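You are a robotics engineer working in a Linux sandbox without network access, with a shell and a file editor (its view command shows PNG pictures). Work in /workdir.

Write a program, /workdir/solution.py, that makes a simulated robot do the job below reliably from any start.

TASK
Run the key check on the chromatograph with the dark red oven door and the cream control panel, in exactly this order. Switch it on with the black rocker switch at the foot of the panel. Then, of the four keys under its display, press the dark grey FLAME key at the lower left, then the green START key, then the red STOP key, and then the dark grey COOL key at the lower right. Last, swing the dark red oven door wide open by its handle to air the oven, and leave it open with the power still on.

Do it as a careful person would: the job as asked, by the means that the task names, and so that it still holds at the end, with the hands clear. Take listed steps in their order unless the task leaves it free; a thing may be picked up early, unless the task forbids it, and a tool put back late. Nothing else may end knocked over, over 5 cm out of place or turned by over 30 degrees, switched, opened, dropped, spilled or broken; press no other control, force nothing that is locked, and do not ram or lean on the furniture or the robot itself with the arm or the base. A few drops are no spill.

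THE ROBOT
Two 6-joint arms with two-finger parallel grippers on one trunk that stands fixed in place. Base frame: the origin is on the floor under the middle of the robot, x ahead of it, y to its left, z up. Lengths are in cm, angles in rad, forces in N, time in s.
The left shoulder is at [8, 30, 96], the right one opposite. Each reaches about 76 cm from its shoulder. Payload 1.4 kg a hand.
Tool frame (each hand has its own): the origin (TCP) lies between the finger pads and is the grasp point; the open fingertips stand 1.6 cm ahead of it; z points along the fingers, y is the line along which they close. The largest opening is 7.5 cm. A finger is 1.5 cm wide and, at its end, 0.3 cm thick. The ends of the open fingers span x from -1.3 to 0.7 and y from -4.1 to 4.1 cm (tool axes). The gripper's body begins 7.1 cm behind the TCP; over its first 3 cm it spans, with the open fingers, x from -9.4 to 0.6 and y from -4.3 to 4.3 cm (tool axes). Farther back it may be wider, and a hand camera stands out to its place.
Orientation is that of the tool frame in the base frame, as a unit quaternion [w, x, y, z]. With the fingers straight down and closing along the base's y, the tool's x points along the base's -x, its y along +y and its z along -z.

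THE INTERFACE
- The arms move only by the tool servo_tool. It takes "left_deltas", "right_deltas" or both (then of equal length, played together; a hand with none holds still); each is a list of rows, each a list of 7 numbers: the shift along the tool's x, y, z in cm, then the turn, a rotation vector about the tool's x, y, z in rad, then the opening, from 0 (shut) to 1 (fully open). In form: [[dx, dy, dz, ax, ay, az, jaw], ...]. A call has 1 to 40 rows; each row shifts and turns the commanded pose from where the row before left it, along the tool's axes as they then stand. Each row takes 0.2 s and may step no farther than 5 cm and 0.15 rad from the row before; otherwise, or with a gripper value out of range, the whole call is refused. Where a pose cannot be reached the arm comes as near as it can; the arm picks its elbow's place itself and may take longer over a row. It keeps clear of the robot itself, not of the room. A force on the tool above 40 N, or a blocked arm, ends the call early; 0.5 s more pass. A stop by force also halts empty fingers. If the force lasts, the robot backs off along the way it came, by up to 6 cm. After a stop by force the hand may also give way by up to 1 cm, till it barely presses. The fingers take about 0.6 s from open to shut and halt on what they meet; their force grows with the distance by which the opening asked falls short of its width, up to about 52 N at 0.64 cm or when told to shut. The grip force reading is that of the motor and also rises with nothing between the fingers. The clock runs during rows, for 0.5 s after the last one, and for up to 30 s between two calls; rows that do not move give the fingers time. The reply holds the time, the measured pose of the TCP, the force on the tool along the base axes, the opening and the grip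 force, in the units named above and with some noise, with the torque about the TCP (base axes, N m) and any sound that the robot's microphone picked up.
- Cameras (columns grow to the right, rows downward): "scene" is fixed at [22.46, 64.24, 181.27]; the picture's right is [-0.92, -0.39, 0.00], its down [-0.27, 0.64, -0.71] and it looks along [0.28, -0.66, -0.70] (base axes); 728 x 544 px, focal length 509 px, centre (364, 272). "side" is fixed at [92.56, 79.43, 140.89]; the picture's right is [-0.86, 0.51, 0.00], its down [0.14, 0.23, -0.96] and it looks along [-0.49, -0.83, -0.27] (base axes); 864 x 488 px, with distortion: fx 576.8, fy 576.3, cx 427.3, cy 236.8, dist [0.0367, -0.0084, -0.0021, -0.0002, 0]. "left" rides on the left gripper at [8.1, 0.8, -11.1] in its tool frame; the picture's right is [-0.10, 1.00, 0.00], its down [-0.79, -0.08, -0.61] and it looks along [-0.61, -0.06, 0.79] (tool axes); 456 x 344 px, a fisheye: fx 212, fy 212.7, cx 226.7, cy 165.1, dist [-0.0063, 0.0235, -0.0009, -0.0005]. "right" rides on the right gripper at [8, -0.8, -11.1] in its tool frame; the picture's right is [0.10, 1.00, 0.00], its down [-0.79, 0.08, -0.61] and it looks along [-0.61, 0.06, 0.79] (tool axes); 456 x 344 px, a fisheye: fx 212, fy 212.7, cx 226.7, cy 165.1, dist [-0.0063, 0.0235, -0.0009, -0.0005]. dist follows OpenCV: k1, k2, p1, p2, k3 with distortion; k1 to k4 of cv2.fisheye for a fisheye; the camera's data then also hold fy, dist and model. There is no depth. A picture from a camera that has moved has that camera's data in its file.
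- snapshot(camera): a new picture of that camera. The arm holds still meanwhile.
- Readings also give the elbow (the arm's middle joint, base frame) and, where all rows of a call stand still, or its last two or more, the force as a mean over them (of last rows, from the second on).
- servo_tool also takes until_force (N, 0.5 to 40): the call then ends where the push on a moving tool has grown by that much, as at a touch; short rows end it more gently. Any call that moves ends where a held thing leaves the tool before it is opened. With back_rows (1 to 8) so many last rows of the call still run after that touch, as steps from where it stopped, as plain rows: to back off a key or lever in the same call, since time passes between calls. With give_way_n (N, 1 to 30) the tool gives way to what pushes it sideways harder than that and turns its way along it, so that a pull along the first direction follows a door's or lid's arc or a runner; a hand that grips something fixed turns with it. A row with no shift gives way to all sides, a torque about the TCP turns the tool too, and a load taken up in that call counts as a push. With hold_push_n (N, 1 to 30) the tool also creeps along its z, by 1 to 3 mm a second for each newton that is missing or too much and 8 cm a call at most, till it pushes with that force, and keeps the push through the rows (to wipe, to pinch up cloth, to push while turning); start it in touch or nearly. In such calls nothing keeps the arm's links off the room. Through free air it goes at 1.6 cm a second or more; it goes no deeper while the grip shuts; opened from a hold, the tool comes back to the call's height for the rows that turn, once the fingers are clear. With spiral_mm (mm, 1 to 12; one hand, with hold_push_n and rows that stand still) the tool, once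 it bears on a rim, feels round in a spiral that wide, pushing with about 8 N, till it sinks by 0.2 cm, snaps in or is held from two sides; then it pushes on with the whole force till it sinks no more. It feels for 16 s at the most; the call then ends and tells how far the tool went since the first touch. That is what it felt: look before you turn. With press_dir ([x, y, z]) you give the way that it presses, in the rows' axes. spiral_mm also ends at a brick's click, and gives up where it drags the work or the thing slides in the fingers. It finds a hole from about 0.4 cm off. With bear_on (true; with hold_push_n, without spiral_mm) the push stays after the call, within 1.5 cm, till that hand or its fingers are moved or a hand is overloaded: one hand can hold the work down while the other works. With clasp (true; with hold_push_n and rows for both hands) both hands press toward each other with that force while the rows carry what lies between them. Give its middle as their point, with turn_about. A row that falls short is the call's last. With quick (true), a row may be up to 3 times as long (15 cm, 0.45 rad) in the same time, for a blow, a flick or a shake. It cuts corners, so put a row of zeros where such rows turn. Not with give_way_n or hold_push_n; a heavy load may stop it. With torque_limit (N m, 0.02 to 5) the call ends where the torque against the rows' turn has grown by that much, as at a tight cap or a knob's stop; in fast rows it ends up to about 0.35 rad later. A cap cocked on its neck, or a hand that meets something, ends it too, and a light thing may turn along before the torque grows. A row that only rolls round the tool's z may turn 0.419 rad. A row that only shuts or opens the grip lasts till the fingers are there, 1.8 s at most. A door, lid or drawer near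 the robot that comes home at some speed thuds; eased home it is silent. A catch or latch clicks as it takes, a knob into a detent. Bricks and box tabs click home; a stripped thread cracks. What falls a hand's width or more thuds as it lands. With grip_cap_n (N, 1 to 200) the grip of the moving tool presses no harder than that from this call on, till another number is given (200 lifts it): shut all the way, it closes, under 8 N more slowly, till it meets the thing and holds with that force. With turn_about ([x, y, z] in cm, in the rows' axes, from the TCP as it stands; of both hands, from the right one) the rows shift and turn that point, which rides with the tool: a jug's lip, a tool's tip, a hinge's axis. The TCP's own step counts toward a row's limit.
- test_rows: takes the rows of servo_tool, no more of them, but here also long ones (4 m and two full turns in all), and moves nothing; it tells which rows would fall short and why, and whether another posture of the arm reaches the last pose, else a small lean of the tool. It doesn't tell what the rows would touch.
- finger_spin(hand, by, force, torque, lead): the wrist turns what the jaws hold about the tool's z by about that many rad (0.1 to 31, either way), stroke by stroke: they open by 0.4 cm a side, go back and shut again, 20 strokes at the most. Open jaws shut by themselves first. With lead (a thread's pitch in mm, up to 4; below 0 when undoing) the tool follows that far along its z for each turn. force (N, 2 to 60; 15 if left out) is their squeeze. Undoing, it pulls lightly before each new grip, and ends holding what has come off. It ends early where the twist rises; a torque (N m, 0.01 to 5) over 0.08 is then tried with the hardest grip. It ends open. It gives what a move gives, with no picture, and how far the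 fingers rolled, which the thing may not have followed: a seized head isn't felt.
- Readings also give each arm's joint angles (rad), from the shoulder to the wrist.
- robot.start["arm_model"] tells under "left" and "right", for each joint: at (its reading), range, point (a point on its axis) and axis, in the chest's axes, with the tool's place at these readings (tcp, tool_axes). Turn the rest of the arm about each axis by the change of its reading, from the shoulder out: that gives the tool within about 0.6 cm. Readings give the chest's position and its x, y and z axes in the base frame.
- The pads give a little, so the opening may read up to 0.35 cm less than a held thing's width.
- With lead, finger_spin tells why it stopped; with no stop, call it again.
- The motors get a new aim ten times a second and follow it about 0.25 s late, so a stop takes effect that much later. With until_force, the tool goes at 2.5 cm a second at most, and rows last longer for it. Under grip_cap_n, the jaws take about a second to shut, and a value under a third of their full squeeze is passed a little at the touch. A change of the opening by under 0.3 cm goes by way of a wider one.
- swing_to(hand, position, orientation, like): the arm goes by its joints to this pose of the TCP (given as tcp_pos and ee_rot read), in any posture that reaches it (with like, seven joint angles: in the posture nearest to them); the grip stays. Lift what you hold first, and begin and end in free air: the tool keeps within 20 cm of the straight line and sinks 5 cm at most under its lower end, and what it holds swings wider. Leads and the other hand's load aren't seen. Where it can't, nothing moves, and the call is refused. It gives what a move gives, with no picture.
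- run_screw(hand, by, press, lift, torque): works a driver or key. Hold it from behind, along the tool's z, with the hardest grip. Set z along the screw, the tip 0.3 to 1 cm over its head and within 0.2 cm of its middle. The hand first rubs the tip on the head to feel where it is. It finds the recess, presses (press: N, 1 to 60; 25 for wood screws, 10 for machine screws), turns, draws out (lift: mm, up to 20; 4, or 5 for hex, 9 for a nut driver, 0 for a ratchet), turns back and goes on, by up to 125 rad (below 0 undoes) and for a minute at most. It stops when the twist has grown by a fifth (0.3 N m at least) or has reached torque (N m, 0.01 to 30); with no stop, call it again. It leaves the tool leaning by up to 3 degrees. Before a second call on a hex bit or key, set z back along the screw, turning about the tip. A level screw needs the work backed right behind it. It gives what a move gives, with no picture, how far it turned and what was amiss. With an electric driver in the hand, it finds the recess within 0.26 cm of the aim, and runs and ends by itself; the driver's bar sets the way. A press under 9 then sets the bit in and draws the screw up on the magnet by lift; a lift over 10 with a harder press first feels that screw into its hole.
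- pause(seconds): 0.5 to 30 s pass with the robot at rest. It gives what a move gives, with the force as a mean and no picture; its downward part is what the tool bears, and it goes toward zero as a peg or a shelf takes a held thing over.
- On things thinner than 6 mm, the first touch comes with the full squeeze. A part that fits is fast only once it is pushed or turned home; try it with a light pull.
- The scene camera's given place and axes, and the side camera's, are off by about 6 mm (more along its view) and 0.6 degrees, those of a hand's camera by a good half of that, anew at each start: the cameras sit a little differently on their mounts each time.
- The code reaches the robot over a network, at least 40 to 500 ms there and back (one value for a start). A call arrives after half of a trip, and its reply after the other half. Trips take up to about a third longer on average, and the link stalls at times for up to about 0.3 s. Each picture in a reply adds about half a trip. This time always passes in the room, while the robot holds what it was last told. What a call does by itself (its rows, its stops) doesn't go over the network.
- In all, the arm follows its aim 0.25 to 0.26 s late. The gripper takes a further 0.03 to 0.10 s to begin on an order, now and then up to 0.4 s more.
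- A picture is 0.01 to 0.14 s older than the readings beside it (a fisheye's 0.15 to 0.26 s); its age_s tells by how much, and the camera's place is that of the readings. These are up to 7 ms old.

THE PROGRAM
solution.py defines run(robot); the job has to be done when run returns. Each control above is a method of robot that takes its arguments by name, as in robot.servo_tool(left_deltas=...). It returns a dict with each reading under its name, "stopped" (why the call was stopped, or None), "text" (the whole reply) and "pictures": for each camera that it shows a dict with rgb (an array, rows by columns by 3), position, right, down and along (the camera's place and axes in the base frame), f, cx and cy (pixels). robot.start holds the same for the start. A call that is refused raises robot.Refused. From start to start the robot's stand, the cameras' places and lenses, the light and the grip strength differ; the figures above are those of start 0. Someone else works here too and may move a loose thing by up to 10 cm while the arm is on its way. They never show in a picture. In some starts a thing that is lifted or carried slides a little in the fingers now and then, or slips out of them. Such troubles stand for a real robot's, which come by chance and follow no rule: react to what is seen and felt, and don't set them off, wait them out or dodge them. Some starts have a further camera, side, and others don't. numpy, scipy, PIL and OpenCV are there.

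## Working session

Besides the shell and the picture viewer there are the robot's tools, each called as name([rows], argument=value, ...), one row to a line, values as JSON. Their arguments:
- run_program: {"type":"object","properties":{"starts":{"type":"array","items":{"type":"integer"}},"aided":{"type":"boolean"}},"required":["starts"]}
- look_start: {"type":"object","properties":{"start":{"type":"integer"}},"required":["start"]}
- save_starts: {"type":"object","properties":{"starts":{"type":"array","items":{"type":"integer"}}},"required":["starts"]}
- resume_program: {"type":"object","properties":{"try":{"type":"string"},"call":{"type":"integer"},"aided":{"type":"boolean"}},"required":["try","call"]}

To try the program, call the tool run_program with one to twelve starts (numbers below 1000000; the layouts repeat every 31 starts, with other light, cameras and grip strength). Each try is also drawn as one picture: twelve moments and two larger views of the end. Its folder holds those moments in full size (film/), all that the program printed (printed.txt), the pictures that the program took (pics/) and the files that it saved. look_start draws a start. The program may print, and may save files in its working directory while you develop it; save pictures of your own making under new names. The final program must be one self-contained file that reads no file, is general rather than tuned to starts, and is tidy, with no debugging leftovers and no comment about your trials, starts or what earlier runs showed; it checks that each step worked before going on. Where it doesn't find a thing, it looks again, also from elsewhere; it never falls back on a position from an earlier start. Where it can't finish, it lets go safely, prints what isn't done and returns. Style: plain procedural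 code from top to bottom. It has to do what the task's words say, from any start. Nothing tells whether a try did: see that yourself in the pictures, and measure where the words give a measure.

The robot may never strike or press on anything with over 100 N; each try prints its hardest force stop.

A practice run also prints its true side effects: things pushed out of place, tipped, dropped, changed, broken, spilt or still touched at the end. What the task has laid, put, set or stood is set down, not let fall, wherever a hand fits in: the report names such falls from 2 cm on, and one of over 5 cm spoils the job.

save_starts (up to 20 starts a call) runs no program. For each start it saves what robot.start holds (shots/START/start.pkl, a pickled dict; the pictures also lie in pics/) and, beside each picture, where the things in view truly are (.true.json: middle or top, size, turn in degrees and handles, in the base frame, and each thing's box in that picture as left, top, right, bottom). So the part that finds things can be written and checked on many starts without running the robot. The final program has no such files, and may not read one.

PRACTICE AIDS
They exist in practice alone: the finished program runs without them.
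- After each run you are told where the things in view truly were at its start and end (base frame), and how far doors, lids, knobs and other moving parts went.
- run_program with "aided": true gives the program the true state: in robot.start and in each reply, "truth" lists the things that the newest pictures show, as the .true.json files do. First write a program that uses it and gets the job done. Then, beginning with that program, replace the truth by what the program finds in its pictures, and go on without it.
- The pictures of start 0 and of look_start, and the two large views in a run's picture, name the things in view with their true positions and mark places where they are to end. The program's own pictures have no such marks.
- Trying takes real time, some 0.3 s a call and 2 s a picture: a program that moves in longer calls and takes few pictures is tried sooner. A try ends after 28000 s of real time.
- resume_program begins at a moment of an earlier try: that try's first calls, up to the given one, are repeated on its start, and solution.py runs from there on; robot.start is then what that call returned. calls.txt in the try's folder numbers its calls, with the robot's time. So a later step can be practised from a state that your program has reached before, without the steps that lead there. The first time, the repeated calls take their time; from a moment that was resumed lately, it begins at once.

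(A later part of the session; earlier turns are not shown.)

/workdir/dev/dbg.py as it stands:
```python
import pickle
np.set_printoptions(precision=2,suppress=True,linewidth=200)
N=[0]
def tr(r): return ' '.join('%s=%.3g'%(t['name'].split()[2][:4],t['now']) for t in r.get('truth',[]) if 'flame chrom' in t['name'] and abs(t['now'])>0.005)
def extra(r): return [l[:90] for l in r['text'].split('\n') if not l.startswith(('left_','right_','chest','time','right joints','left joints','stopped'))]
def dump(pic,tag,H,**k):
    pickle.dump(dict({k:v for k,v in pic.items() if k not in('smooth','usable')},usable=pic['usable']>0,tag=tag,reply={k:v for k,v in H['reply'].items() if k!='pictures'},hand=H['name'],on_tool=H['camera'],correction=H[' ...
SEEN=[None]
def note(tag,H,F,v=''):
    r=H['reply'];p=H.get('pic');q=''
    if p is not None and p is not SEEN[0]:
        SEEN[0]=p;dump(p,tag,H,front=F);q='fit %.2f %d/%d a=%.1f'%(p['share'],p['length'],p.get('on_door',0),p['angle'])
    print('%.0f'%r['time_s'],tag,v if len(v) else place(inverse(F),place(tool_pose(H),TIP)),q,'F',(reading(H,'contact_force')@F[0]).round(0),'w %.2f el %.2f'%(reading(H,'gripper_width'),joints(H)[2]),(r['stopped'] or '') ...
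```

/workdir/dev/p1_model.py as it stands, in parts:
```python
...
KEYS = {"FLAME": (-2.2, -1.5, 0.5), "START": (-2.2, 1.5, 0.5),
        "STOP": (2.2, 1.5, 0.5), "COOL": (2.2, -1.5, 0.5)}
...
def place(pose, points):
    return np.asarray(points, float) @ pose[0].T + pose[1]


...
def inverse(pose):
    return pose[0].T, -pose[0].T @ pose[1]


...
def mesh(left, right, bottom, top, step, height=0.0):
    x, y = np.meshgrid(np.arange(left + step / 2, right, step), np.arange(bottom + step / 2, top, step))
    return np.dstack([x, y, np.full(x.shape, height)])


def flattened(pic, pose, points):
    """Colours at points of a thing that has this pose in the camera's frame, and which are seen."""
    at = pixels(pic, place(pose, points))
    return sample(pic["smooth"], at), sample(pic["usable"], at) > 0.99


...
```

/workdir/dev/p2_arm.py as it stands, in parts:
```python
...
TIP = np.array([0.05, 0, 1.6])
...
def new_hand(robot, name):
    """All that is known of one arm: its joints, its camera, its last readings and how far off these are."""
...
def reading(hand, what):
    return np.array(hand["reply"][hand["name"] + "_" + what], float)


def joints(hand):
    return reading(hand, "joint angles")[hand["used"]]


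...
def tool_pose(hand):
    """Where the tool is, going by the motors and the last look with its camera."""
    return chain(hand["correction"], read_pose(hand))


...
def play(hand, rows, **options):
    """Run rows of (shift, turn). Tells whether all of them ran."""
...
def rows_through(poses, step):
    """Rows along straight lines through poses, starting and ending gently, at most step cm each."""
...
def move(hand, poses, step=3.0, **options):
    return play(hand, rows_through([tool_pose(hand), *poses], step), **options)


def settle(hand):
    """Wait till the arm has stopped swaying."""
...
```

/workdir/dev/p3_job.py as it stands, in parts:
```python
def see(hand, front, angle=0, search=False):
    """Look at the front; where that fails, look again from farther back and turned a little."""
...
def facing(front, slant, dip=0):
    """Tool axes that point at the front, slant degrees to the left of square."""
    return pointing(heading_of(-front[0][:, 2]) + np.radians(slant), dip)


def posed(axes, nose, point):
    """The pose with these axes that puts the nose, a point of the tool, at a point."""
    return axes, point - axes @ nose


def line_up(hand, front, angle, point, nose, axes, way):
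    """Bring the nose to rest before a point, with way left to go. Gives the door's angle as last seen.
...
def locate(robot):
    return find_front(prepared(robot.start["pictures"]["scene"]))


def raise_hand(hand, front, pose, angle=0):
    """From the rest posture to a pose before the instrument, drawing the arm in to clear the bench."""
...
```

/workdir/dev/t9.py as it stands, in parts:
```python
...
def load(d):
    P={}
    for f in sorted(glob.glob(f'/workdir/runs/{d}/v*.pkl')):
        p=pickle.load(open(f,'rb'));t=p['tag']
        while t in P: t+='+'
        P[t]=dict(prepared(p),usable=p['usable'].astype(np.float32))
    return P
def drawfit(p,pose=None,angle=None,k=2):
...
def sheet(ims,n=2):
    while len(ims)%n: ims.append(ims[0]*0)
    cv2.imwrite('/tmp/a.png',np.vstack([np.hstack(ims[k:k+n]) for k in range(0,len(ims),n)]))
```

```bash
cd /workdir; head -34 runs/011_start8/printed.txt | cut -c1-160; ls runs/011_start8/pics | tail -4; cd dev; python - <<'E'
from t9 import *
P=load('011_start8');print(list(P)[-4:])
a=[drawfit(P['end']),drawfit(P['let go'])]
sc=[cv2.imread(sorted(glob.glob(f'../runs/011_start8/pics/*_{c}.png'))[-1]) for c in('scene','side')]
sheet(a+[cv2.resize(s,(912,688)) for s in sc])
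E
```

```text
13 line_up [0.28 0.31 3.77] fit 0.95 627/212 a=-0.0 F [3. 2. 2.] w 0.00 el 1.58  
18 line_up [-0.06 -0.11 -0.02] fit 0.95 607/199 a=-0.0 F [ 3. -0.  3.] w 0.00 el 1.46  
21 pressed [ -0.11 -24.87   0.68]  F [15.  3. 13.] w 0.00 el 1.38  powe=20 heard: click
23 released [ -0.21 -25.97   5.31]  F [-4.  0. -2.] w 0.00 el 1.52  powe=20
28 display [-0.56  6.94  6.49] fit 0.98 1418/449 a=-0.0 F [ 2. -1.  0.] w 0.00 el 1.01  powe=20
32 line_up [0.5  0.42 3.83] fit 0.91 1713/422 a=-0.0 F [-0.  1. -0.] w 0.00 el 1.36  powe=20
37 line_up [-0.05 -0.42  0.04] fit 0.94 1909/399 a=-0.0 F [ 5. -2.  3.] w 0.00 el 1.25  powe=20
42 line_up [-0.03 -0.09 -0.02] fit 0.95 1913/407 a=-0.0 F [ 6. -2.  3.] w 0.00 el 1.24  powe=20
45 pressed [-2.5  -1.45  0.3 ]  F [12. -4.  9.] w 0.00 el 1.13  powe=20 flam=0.2 heard: click, click
48 released [-2.95 -2.62  4.97]  F [-5. -1. -2.] w 0.00 el 1.29  powe=20
51 display [-0.26  5.66  7.  ] fit 0.97 1470/461 a=-0.0 F [ 1. -3. -1.] w 0.00 el 1.13  powe=20
54 line_up [0.84 1.91 4.01] fit 0.96 1402/475 a=-0.0 F [-0.  2.  1.] w 0.00 el 1.20  powe=20
59 line_up [ 0.05 -0.5   0.03] fit 0.92 1695/387 a=-0.0 F [ 6. -2.  3.] w 0.00 el 1.12  powe=20
64 line_up [-0.13 -0.11 -0.1 ] fit 0.92 1694/394 a=-0.0 F [ 7. -3.  3.] w 0.00 el 1.09  powe=20
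68 pressed [-2.54  1.51  0.31]  F [10. -3. 10.] w 0.00 el 0.99  powe=20 star=0.2 heard: click, click
70 released [-2.97  0.31  4.88]  F [-3. -2. -1.] w 0.00 el 1.16  powe=20
73 display [-0.18  5.91  7.07] fit 0.97 1475/472 a=-0.0 F [ 0. -3. -1.] w 0.00 el 1.13  powe=20
77 line_up [0.19 0.74 3.68] fit 0.94 1333/383 a=-0.0 F [-5.  2. -1.] w 0.00 el 1.44  powe=20
81 line_up [0.68 0.8  0.33] fit 0.92 1370/299 a=-0.0 F [ 5. -2.  3.] w 0.00 el 1.40  powe=20
86 line_up [-0.07 -0.07  0.02] fit 0.90 1470/276 a=-0.0 F [ 5. -3.  2.] w 0.00 el 1.38  powe=20
89 pressed [1.97 1.55 0.33]  F [13. -5. 14.] w 0.00 el 1.29  powe=20 stop=0.2 heard: click
92 released [1.65 0.66 4.99]  F [-6.  2. -4.] w 0.00 el 1.43  powe=20
95 display [0.39 6.49 7.28] fit 0.97 1361/448 a=-0.0 F [ 4. -2.  1.] w 0.00 el 1.15  powe=20
99 line_up [-0.19 -0.19  3.45] fit 0.88 1530/324 a=-0.0 F [-4.  1. -2.] w 0.00 el 1.56  powe=20
104 line_up [0.64 0.58 0.28] fit 0.91 1606/315 a=-0.0 F [ 4. -2.  3.] w 0.00 el 1.51  powe=20
108 line_up [-0.04 -0.16  0.03] fit 0.92 1634/347 a=-0.0 F [ 5. -1.  3.] w 0.00 el 1.49  powe=20
112 pressed [ 1.91 -1.54  0.33]  F [ 9. -4. 10.] w 0.00 el 1.41  powe=20 cool=0.2 heard: click
114 released [ 1.79 -2.44  4.84]  F [-5.  2. -3.] w 0.00 el 1.55  powe=20
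119 display [0.16 6.63 7.43] fit 0.98 1371/461 a=-0.0 F [ 4. -1.  1.] w 0.00 el 1.13  powe=20
128 line_up [ 1.08 -0.74  3.63] fit 0.91 1248/420 a=0.0 F [ 7. -1.  2.] w 3.01 el 1.28  powe=20
133 line_up [-0.03 -0.13  0.06] fit 0.91 1227/403 a=0.0 F [7. 0. 3.] w 3.01 el 1.08  powe=20
136 advanced [-10.07 -18.46   1.56]  F [-1.  0. -0.] w 3.01 el 0.86  powe=20
138 gripped [-10.03 -18.54   1.52]  F [ 7. -0.  4.] w 0.87 el 0.86  powe=20
141 pull 10.3 [-11.14 -18.45   8.27]  F [ 4. -0. -0.] w 0.87 el 0.96  powe=20 oven=9.6
144_scene.json
144_scene.png
145_side.json
145_side.png
['line_up+++++++++++++++++', 'line_up++++++++++++++++++', 'end', 'let go']
```

View /tmp/a.png

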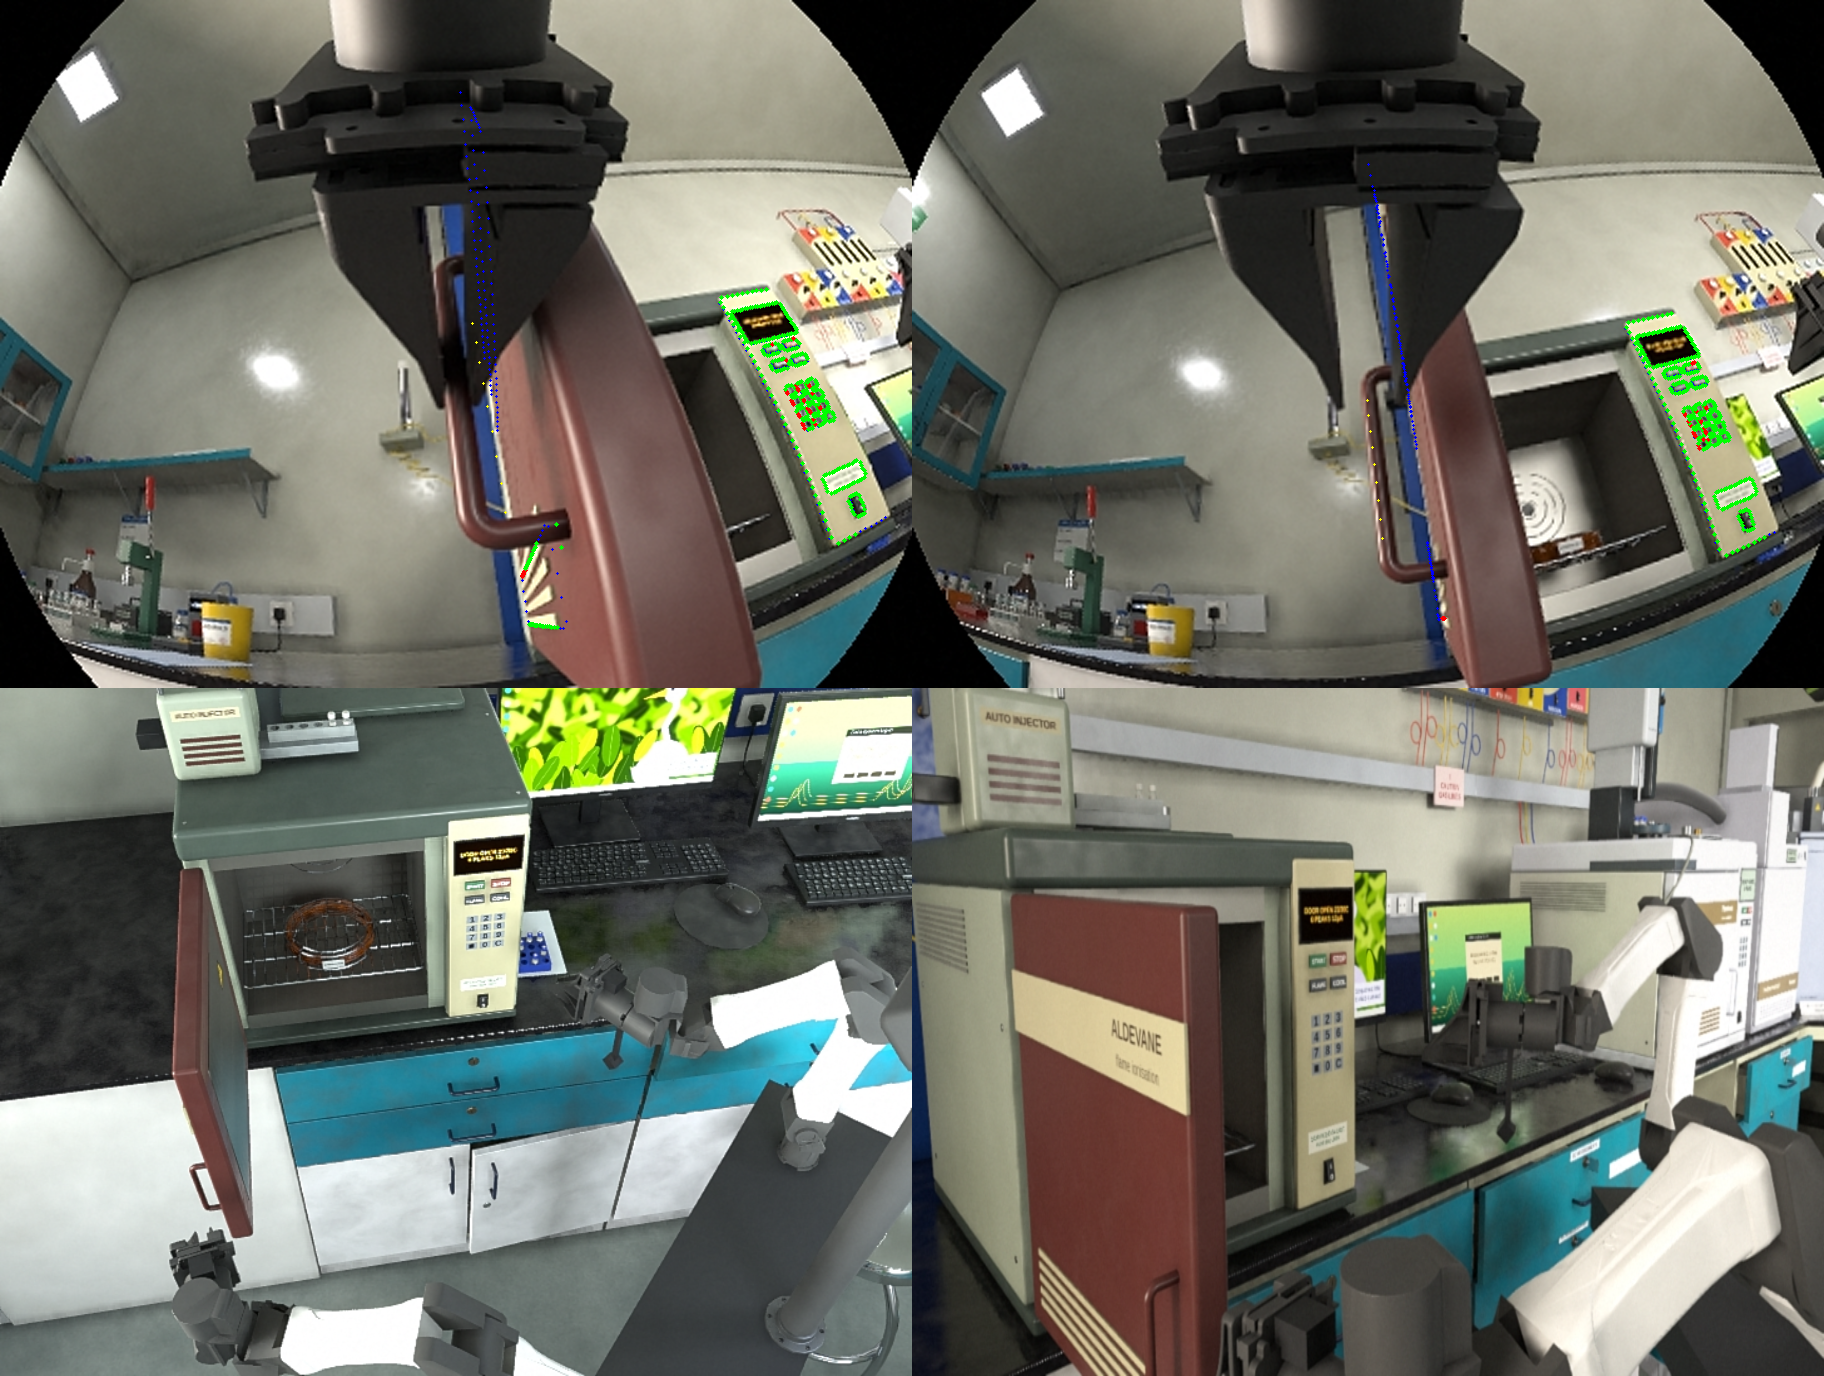

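```bash
cd /workdir/dev; cat > disp.py <<'E'
from t9 import *
ims=[]
for d in sys.argv[1:]:
  row=[]
  for t,p in load(d).items():
    if t.startswith('display'):
        c,_=flattened(dict(p,smooth=p['rgb']),p['pose'],mesh(-6,6,4.5,9.5,0.04))
        row.append(cv2.putText(c[::-1,:,::-1].copy(),d[:14]+' %d'%p['reply']['time_s'],(5,12),0,0.4,(255,255,255),1))
  ims+=(row+[row[0]*0]*6)[:6]
sheet(ims,6)
E
python disp.py 009_start8 011_start8; sed -n 15,32p ../runs/011_start8/calls.txt
```

```text
15 30.9 s servo_tool
16 32.2 s pause
17 32.4 s snapshot
18 35.8 s servo_tool
19 37.0 s pause
20 37.3 s snapshot
21 40.7 s servo_tool
22 41.9 s pause
23 42.2 s snapshot
24 45.1 s servo_tool
25 47.5 s servo_tool
26 49.6 s servo_tool
27 50.9 s pause
28 51.1 s snapshot
29 53.3 s servo_tool
30 54.5 s pause
31 54.8 s snapshot
32 58.2 s servo_toolTraceback (most recent call last):
  File "/workdir/dev/disp.py", line 9, in <module>
    ims+=(row+[row[0]*0]*6)[:6]
               ~~~^^^
IndexError: list index out of range
```

View /tmp/a.png

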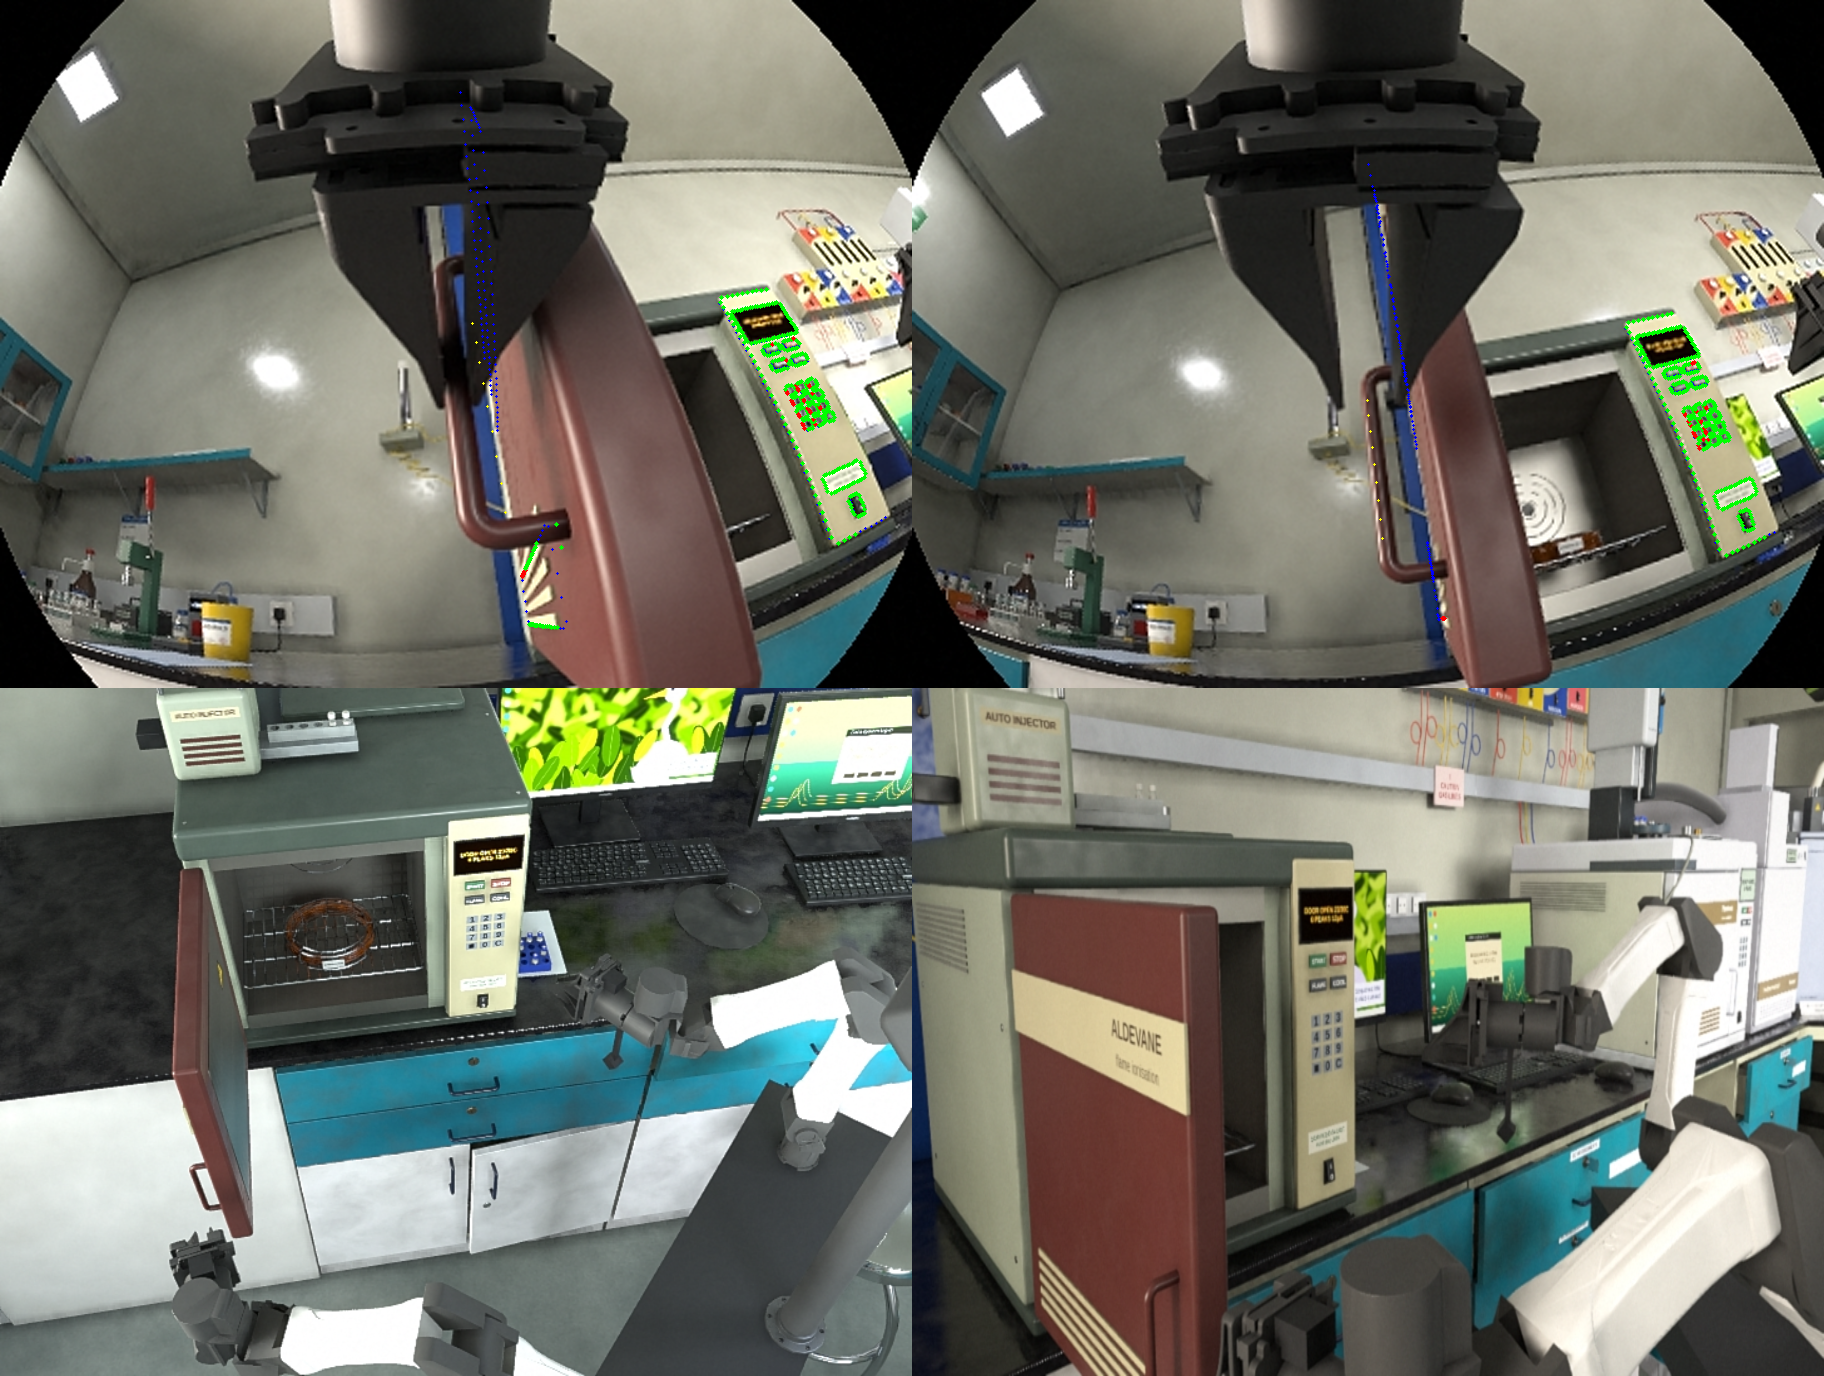

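```bash
cd /workdir/dev; python disp.py 011_start8
```

```text
(no output)
```

View /tmp/a.png

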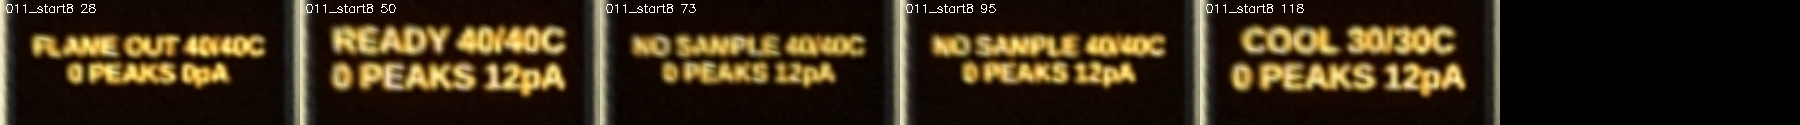

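```bash
cd /workdir/dev; cat > e7.py <<'E'
def run(robot):
    right = new_hand(robot, "right")
    front = locate(robot)
    right["jaw"] = 0
    raise_hand(right, front, posed(facing(front, 22, 10), TIP, place(front, (0, -14, 12))))
    move(right, [posed(facing(front, 25, -10), TIP, place(front, (0, 0, 7.5)))]);see(right,front)
    inward=-front[0][:,2]
    globals()['note']=lambda *a:None
    for name in ('START','FLAME'):
        line_up(right, front, 0, KEYS[name], TIP, facing(front,25,-10), 2*inward)
        R,p=tool_pose(right);way=(place(front,KEYS[name])-place((R,p),TIP))@inward
        def seg(a,b,step): return rows_through([(R,p+a*inward),(R,p+b*inward)],step)
        for step,uf in ((0.5,25),(0.5,None),(0.3,25),(0.2,25),(0.12,25),(0.8,None)):
            out=[]
            for d in (0,0.06,0.13):
                play(right,np.vstack([seg(0,-3-d,1.5),seg(-3-d,-d,0.8)]));settle(right);c0=right['reply']['text'].count('click')
                play(right,seg(-d,way+1.3,step),**({'until_force':uf} if uf else {}));r=right['reply']
                out.append((r['text'].count('click'),round(float(reading(right,'contact_force')@-inward)),tr(r)[5:],bool(r['stopped'])))
                play(right,seg(way+1.3,0,1.5));out[-1]+=(right['reply']['text'].count('click'),)
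            print(name,step,uf,out)
E
cat p1_model.py p2_arm.py p3_job.py dbg.py e7.py > ../solution.py
```

```text
(no output)
```

run_program(starts=[8], aided=true)

```text
start 8: the program ran to its end; ended at 415 s after 165 calls; force stops 0; side effects: none; picture: runs/012_start8/film.png
truly, at the start (base frame, cm): flame chromatograph power switch middle [66.8, -21.6, 94.2], turned to -0.0 degrees (shut 0.0, open 20.0); flame chromatograph flame key middle [68.4, -20.2, 118.7], slid to -0.0 (shut 0.0, open 0.2); flame chromatograph start key middle [68.4, -20.2, 121.7], slid to -0.0 (shut 0.0, open 0.2); flame chromatograph stop key middle [65.3, -23.3, 121.7], slid to -0.0 (shut 0.0, open 0.2); flame chromatograph cool key middle [65.3, -23.3, 118.7], slid to -0.0 (shut 0.0, open 0.2); flame chromatograph oven door middle [87.6, -3.8, 110.6], turned to 0.0 degrees (shut 0.0, open 105.0); autosampler vial middle [67.0, -41.4, 89.7], turned -135.0 degrees; autosampler vial middle [66.8, -44.5, 89.7], turned -135.0 degrees; vial rack middle [70.0, -43.1, 88.5], turned -138.0 degrees; autosampler vial middle [71.6, -43.2, 89.7], turned -135.0 degrees; autosampler vial middle [71.4, -46.3, 89.7], turned -135.0 degrees; bench paper middle [71.9, -47.6, 87.5], its own corners [[69.7, -36.1, 87.5], [60.8, -44.2, 87.6], [74.1, -59.0, 87.5], [83.1, -51.0, 87.5]], 100% lying open; spares upper drawer middle [79.8, -31.9, 73.4], slid to 0.0 (shut 0.0, open 36.0)
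truly, at the end (base frame, cm): flame chromatograph power switch middle [66.8, -21.6, 94.2], turned to -0.0 degrees (shut 0.0, open 20.0); flame chromatograph flame key middle [68.4, -20.2, 118.7], slid to -0.0 (shut 0.0, open 0.2); flame chromatograph start key middle [68.4, -20.2, 121.7], slid to -0.0 (shut 0.0, open 0.2); flame chromatograph stop key middle [65.3, -23.3, 121.7], slid to -0.0 (shut 0.0, open 0.2); flame chromatograph cool key middle [65.3, -23.3, 118.7], slid to -0.0 (shut 0.0, open 0.2); flame chromatograph oven door middle [87.6, -3.8, 110.6], turned to 0.0 degrees (shut 0.0, open 105.0); autosampler vial middle [67.0, -41.4, 89.7], turned -135.0 degrees; autosampler vial middle [71.6, -43.2, 89.7], turned -135.0 degrees; autosampler vial middle [95.4, -22.0, 141.1], turned -135.0 degrees; vial rack middle [70.0, -43.1, 88.5], turned -138.0 degrees; autosampler vial middle [97.0, -20.4, 141.1], turned -135.0 degrees; autosampler vial middle [71.4, -46.3, 89.7], turned -135.0 degrees; bench paper middle [71.9, -47.6, 87.5], its own corners [[69.7, -36.1, 87.5], [60.8, -44.2, 87.6], [74.1, -59.0, 87.5], [83.1, -51.0, 87.5]], 100% lying open
truly, parts that move: flame chromatograph power switch turns from 0 (shut) to 20 (open) degrees: -0 at the start, -0 to -0 on the way, -0 at the end; flame chromatograph flame key slides from 0 (shut) to 2 (open) mm: -0 at the start, -0 to 2 on the way, -0 at the end; flame chromatograph start key slides from 0 (shut) to 2 (open) mm: -0 at the start, -0 to 2 on the way, -0 at the end; flame chromatograph stop key slides from 0 (shut) to 2 (open) mm: -0 at the start, -0 to -0 on the way, -0 at the end; flame chromatograph cool key slides from 0 (shut) to 2 (open) mm: -0 at the start, -0 to -0 on the way, -0 at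 the end; flame chromatograph oven door turns from 0 (shut) to 105 (open) degrees: 0 at the start, 0 to 0 on the way, 0 at the end; spares upper drawer slides from 0 (shut) to 360 (open) mm: 0 at the start, 0 to 0 on the way, 0 at the end
START 0.5 25 [(1, 9, '0.2', False, 0), (2, 10, '0.2', False, 0), (2, 12, '0.2', False, 0)]
START 0.5 None [(2, 10, '0.2', False, 0), (2, 6, '0.2', False, 0), (2, 11, '0.2', False, 1)]
START 0.3 25 [(1, 11, '0.2', False, 0), (1, 8, '0.2', False, 1), (1, 10, '0.2', False, 0)]
START 0.2 25 [(2, 10, '0.2', False, 1), (1, 12, '0.2', False, 0), (1, 10, '0.2', False, 0)]
START 0.12 25 [(1, 10, '0.2', False, 0), (1, 13, '0.2', False, 1), (1, 11, '0.2', False, 0)]
START 0.8 None [(2, 11, '0.2', False, 1), (2, 11, '0.2', False, 0), (2, 12, '0.2', False, 0)]
FLAME 0.5 25 [(2, 10, '0.2', False, 0), (1, 9, '0.2', False, 0), (1, 12, '0.2', False, 0)]
FLAME 0.5 None [(1, 11, '0.2', False, 0), (1, 11, '0.2', False, 0), (2, 10, '0.2', False, 0)]
FLAME 0.3 25 [(1, 12, '0.2', False, 0), (2, 11, '0.2', False, 0), (2, 11, '0.2', False, 0)]
FLAME 0.2 25 [(1, 11, '0.2', False, 0), (1, 10, '0.2', False, 0), (1, 14, '0.2', False, 0)]
FLAME 0.12 25 [(1, 10, '0.2', False, 0), (1, 12, '0.2', False, 0), (1, 11, '0.2', False, 0)]
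FLAME 0.8 None [(2, 8, '0.2', False, 0), (2, 12, '0.2', False, 0), (2, 10, '0.2', False, 0)]
```

```bash
cd /workdir/dev; cat > e7.py <<'E'
def run(robot):
    right = new_hand(robot, "right")
    front = locate(robot)
    right["jaw"] = 0
    raise_hand(right, front, posed(facing(front, 22, 10), TIP, place(front, (0, -14, 12))))
    move(right, [posed(facing(front, 25, -10), TIP, place(front, (0, 0, 7.5)))]);see(right,front)
    inward=-front[0][:,2]
    globals()['note']=lambda *a:None
    name='START'
    for slant,cfg in ((25,((1.3,'fast'),(1.3,'eased'),(1.3,'slow'),(0.9,'fast'),(0.9,'eased'))),(14,((1.1,'fast'),(1.1,'eased')))):
        line_up(right, front, 0, KEYS[name], TIP, facing(front,slant,-10), 2*inward)
        R,p=tool_pose(right);way=(place(front,KEYS[name])-place((R,p),TIP))@inward;u=np.r_[R.T@inward,0,0,0]
        def seg(a,b,n): return np.tile(u*(b-a)/n,(n,1))
        def eased(a,b,step): return rows_through([(R,p+a*inward),(R,p+b*inward)],step)
        play(right,eased(0,-1.5,1.5))
        for depth,rel in cfg:
            out=[];end=way+depth
            for d in (0,0.03,0.06,0.09,0.12):
                play(right,np.vstack([seg(-1.5,-1.2,1),seg(-1.2,0.6,3),seg(0.6,way-0.6-d,3),seg(way-0.6-d,end,int((depth+0.6)/0.1))]),until_force=25);r=right['reply']
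                F=reading(right,'contact_force')@front[0];tp=place(inverse(front),place(tool_pose(right),TIP))-KEYS[name];k=tr(r)[5:]
                play(right,{'fast':seg(end,-1.5,2),'eased':eased(end,-1.5,1.5),'slow':np.vstack([seg(end,way-1,14),seg(way-1,-1.5,3)])}[rel])
                out.append('%d/%d'%(r['text'].count('click'),right['reply']['text'].count('click')));settle(right)
            print(slant,depth,rel,*out,k,F.round(0),tp,'el %.2f'%joints(right)[2])
        play(right,eased(-1.5,-3,1.5))
E
cat p1_model.py p2_arm.py p3_job.py dbg.py e7.py > ../solution.py
```

```text
(no output)
```

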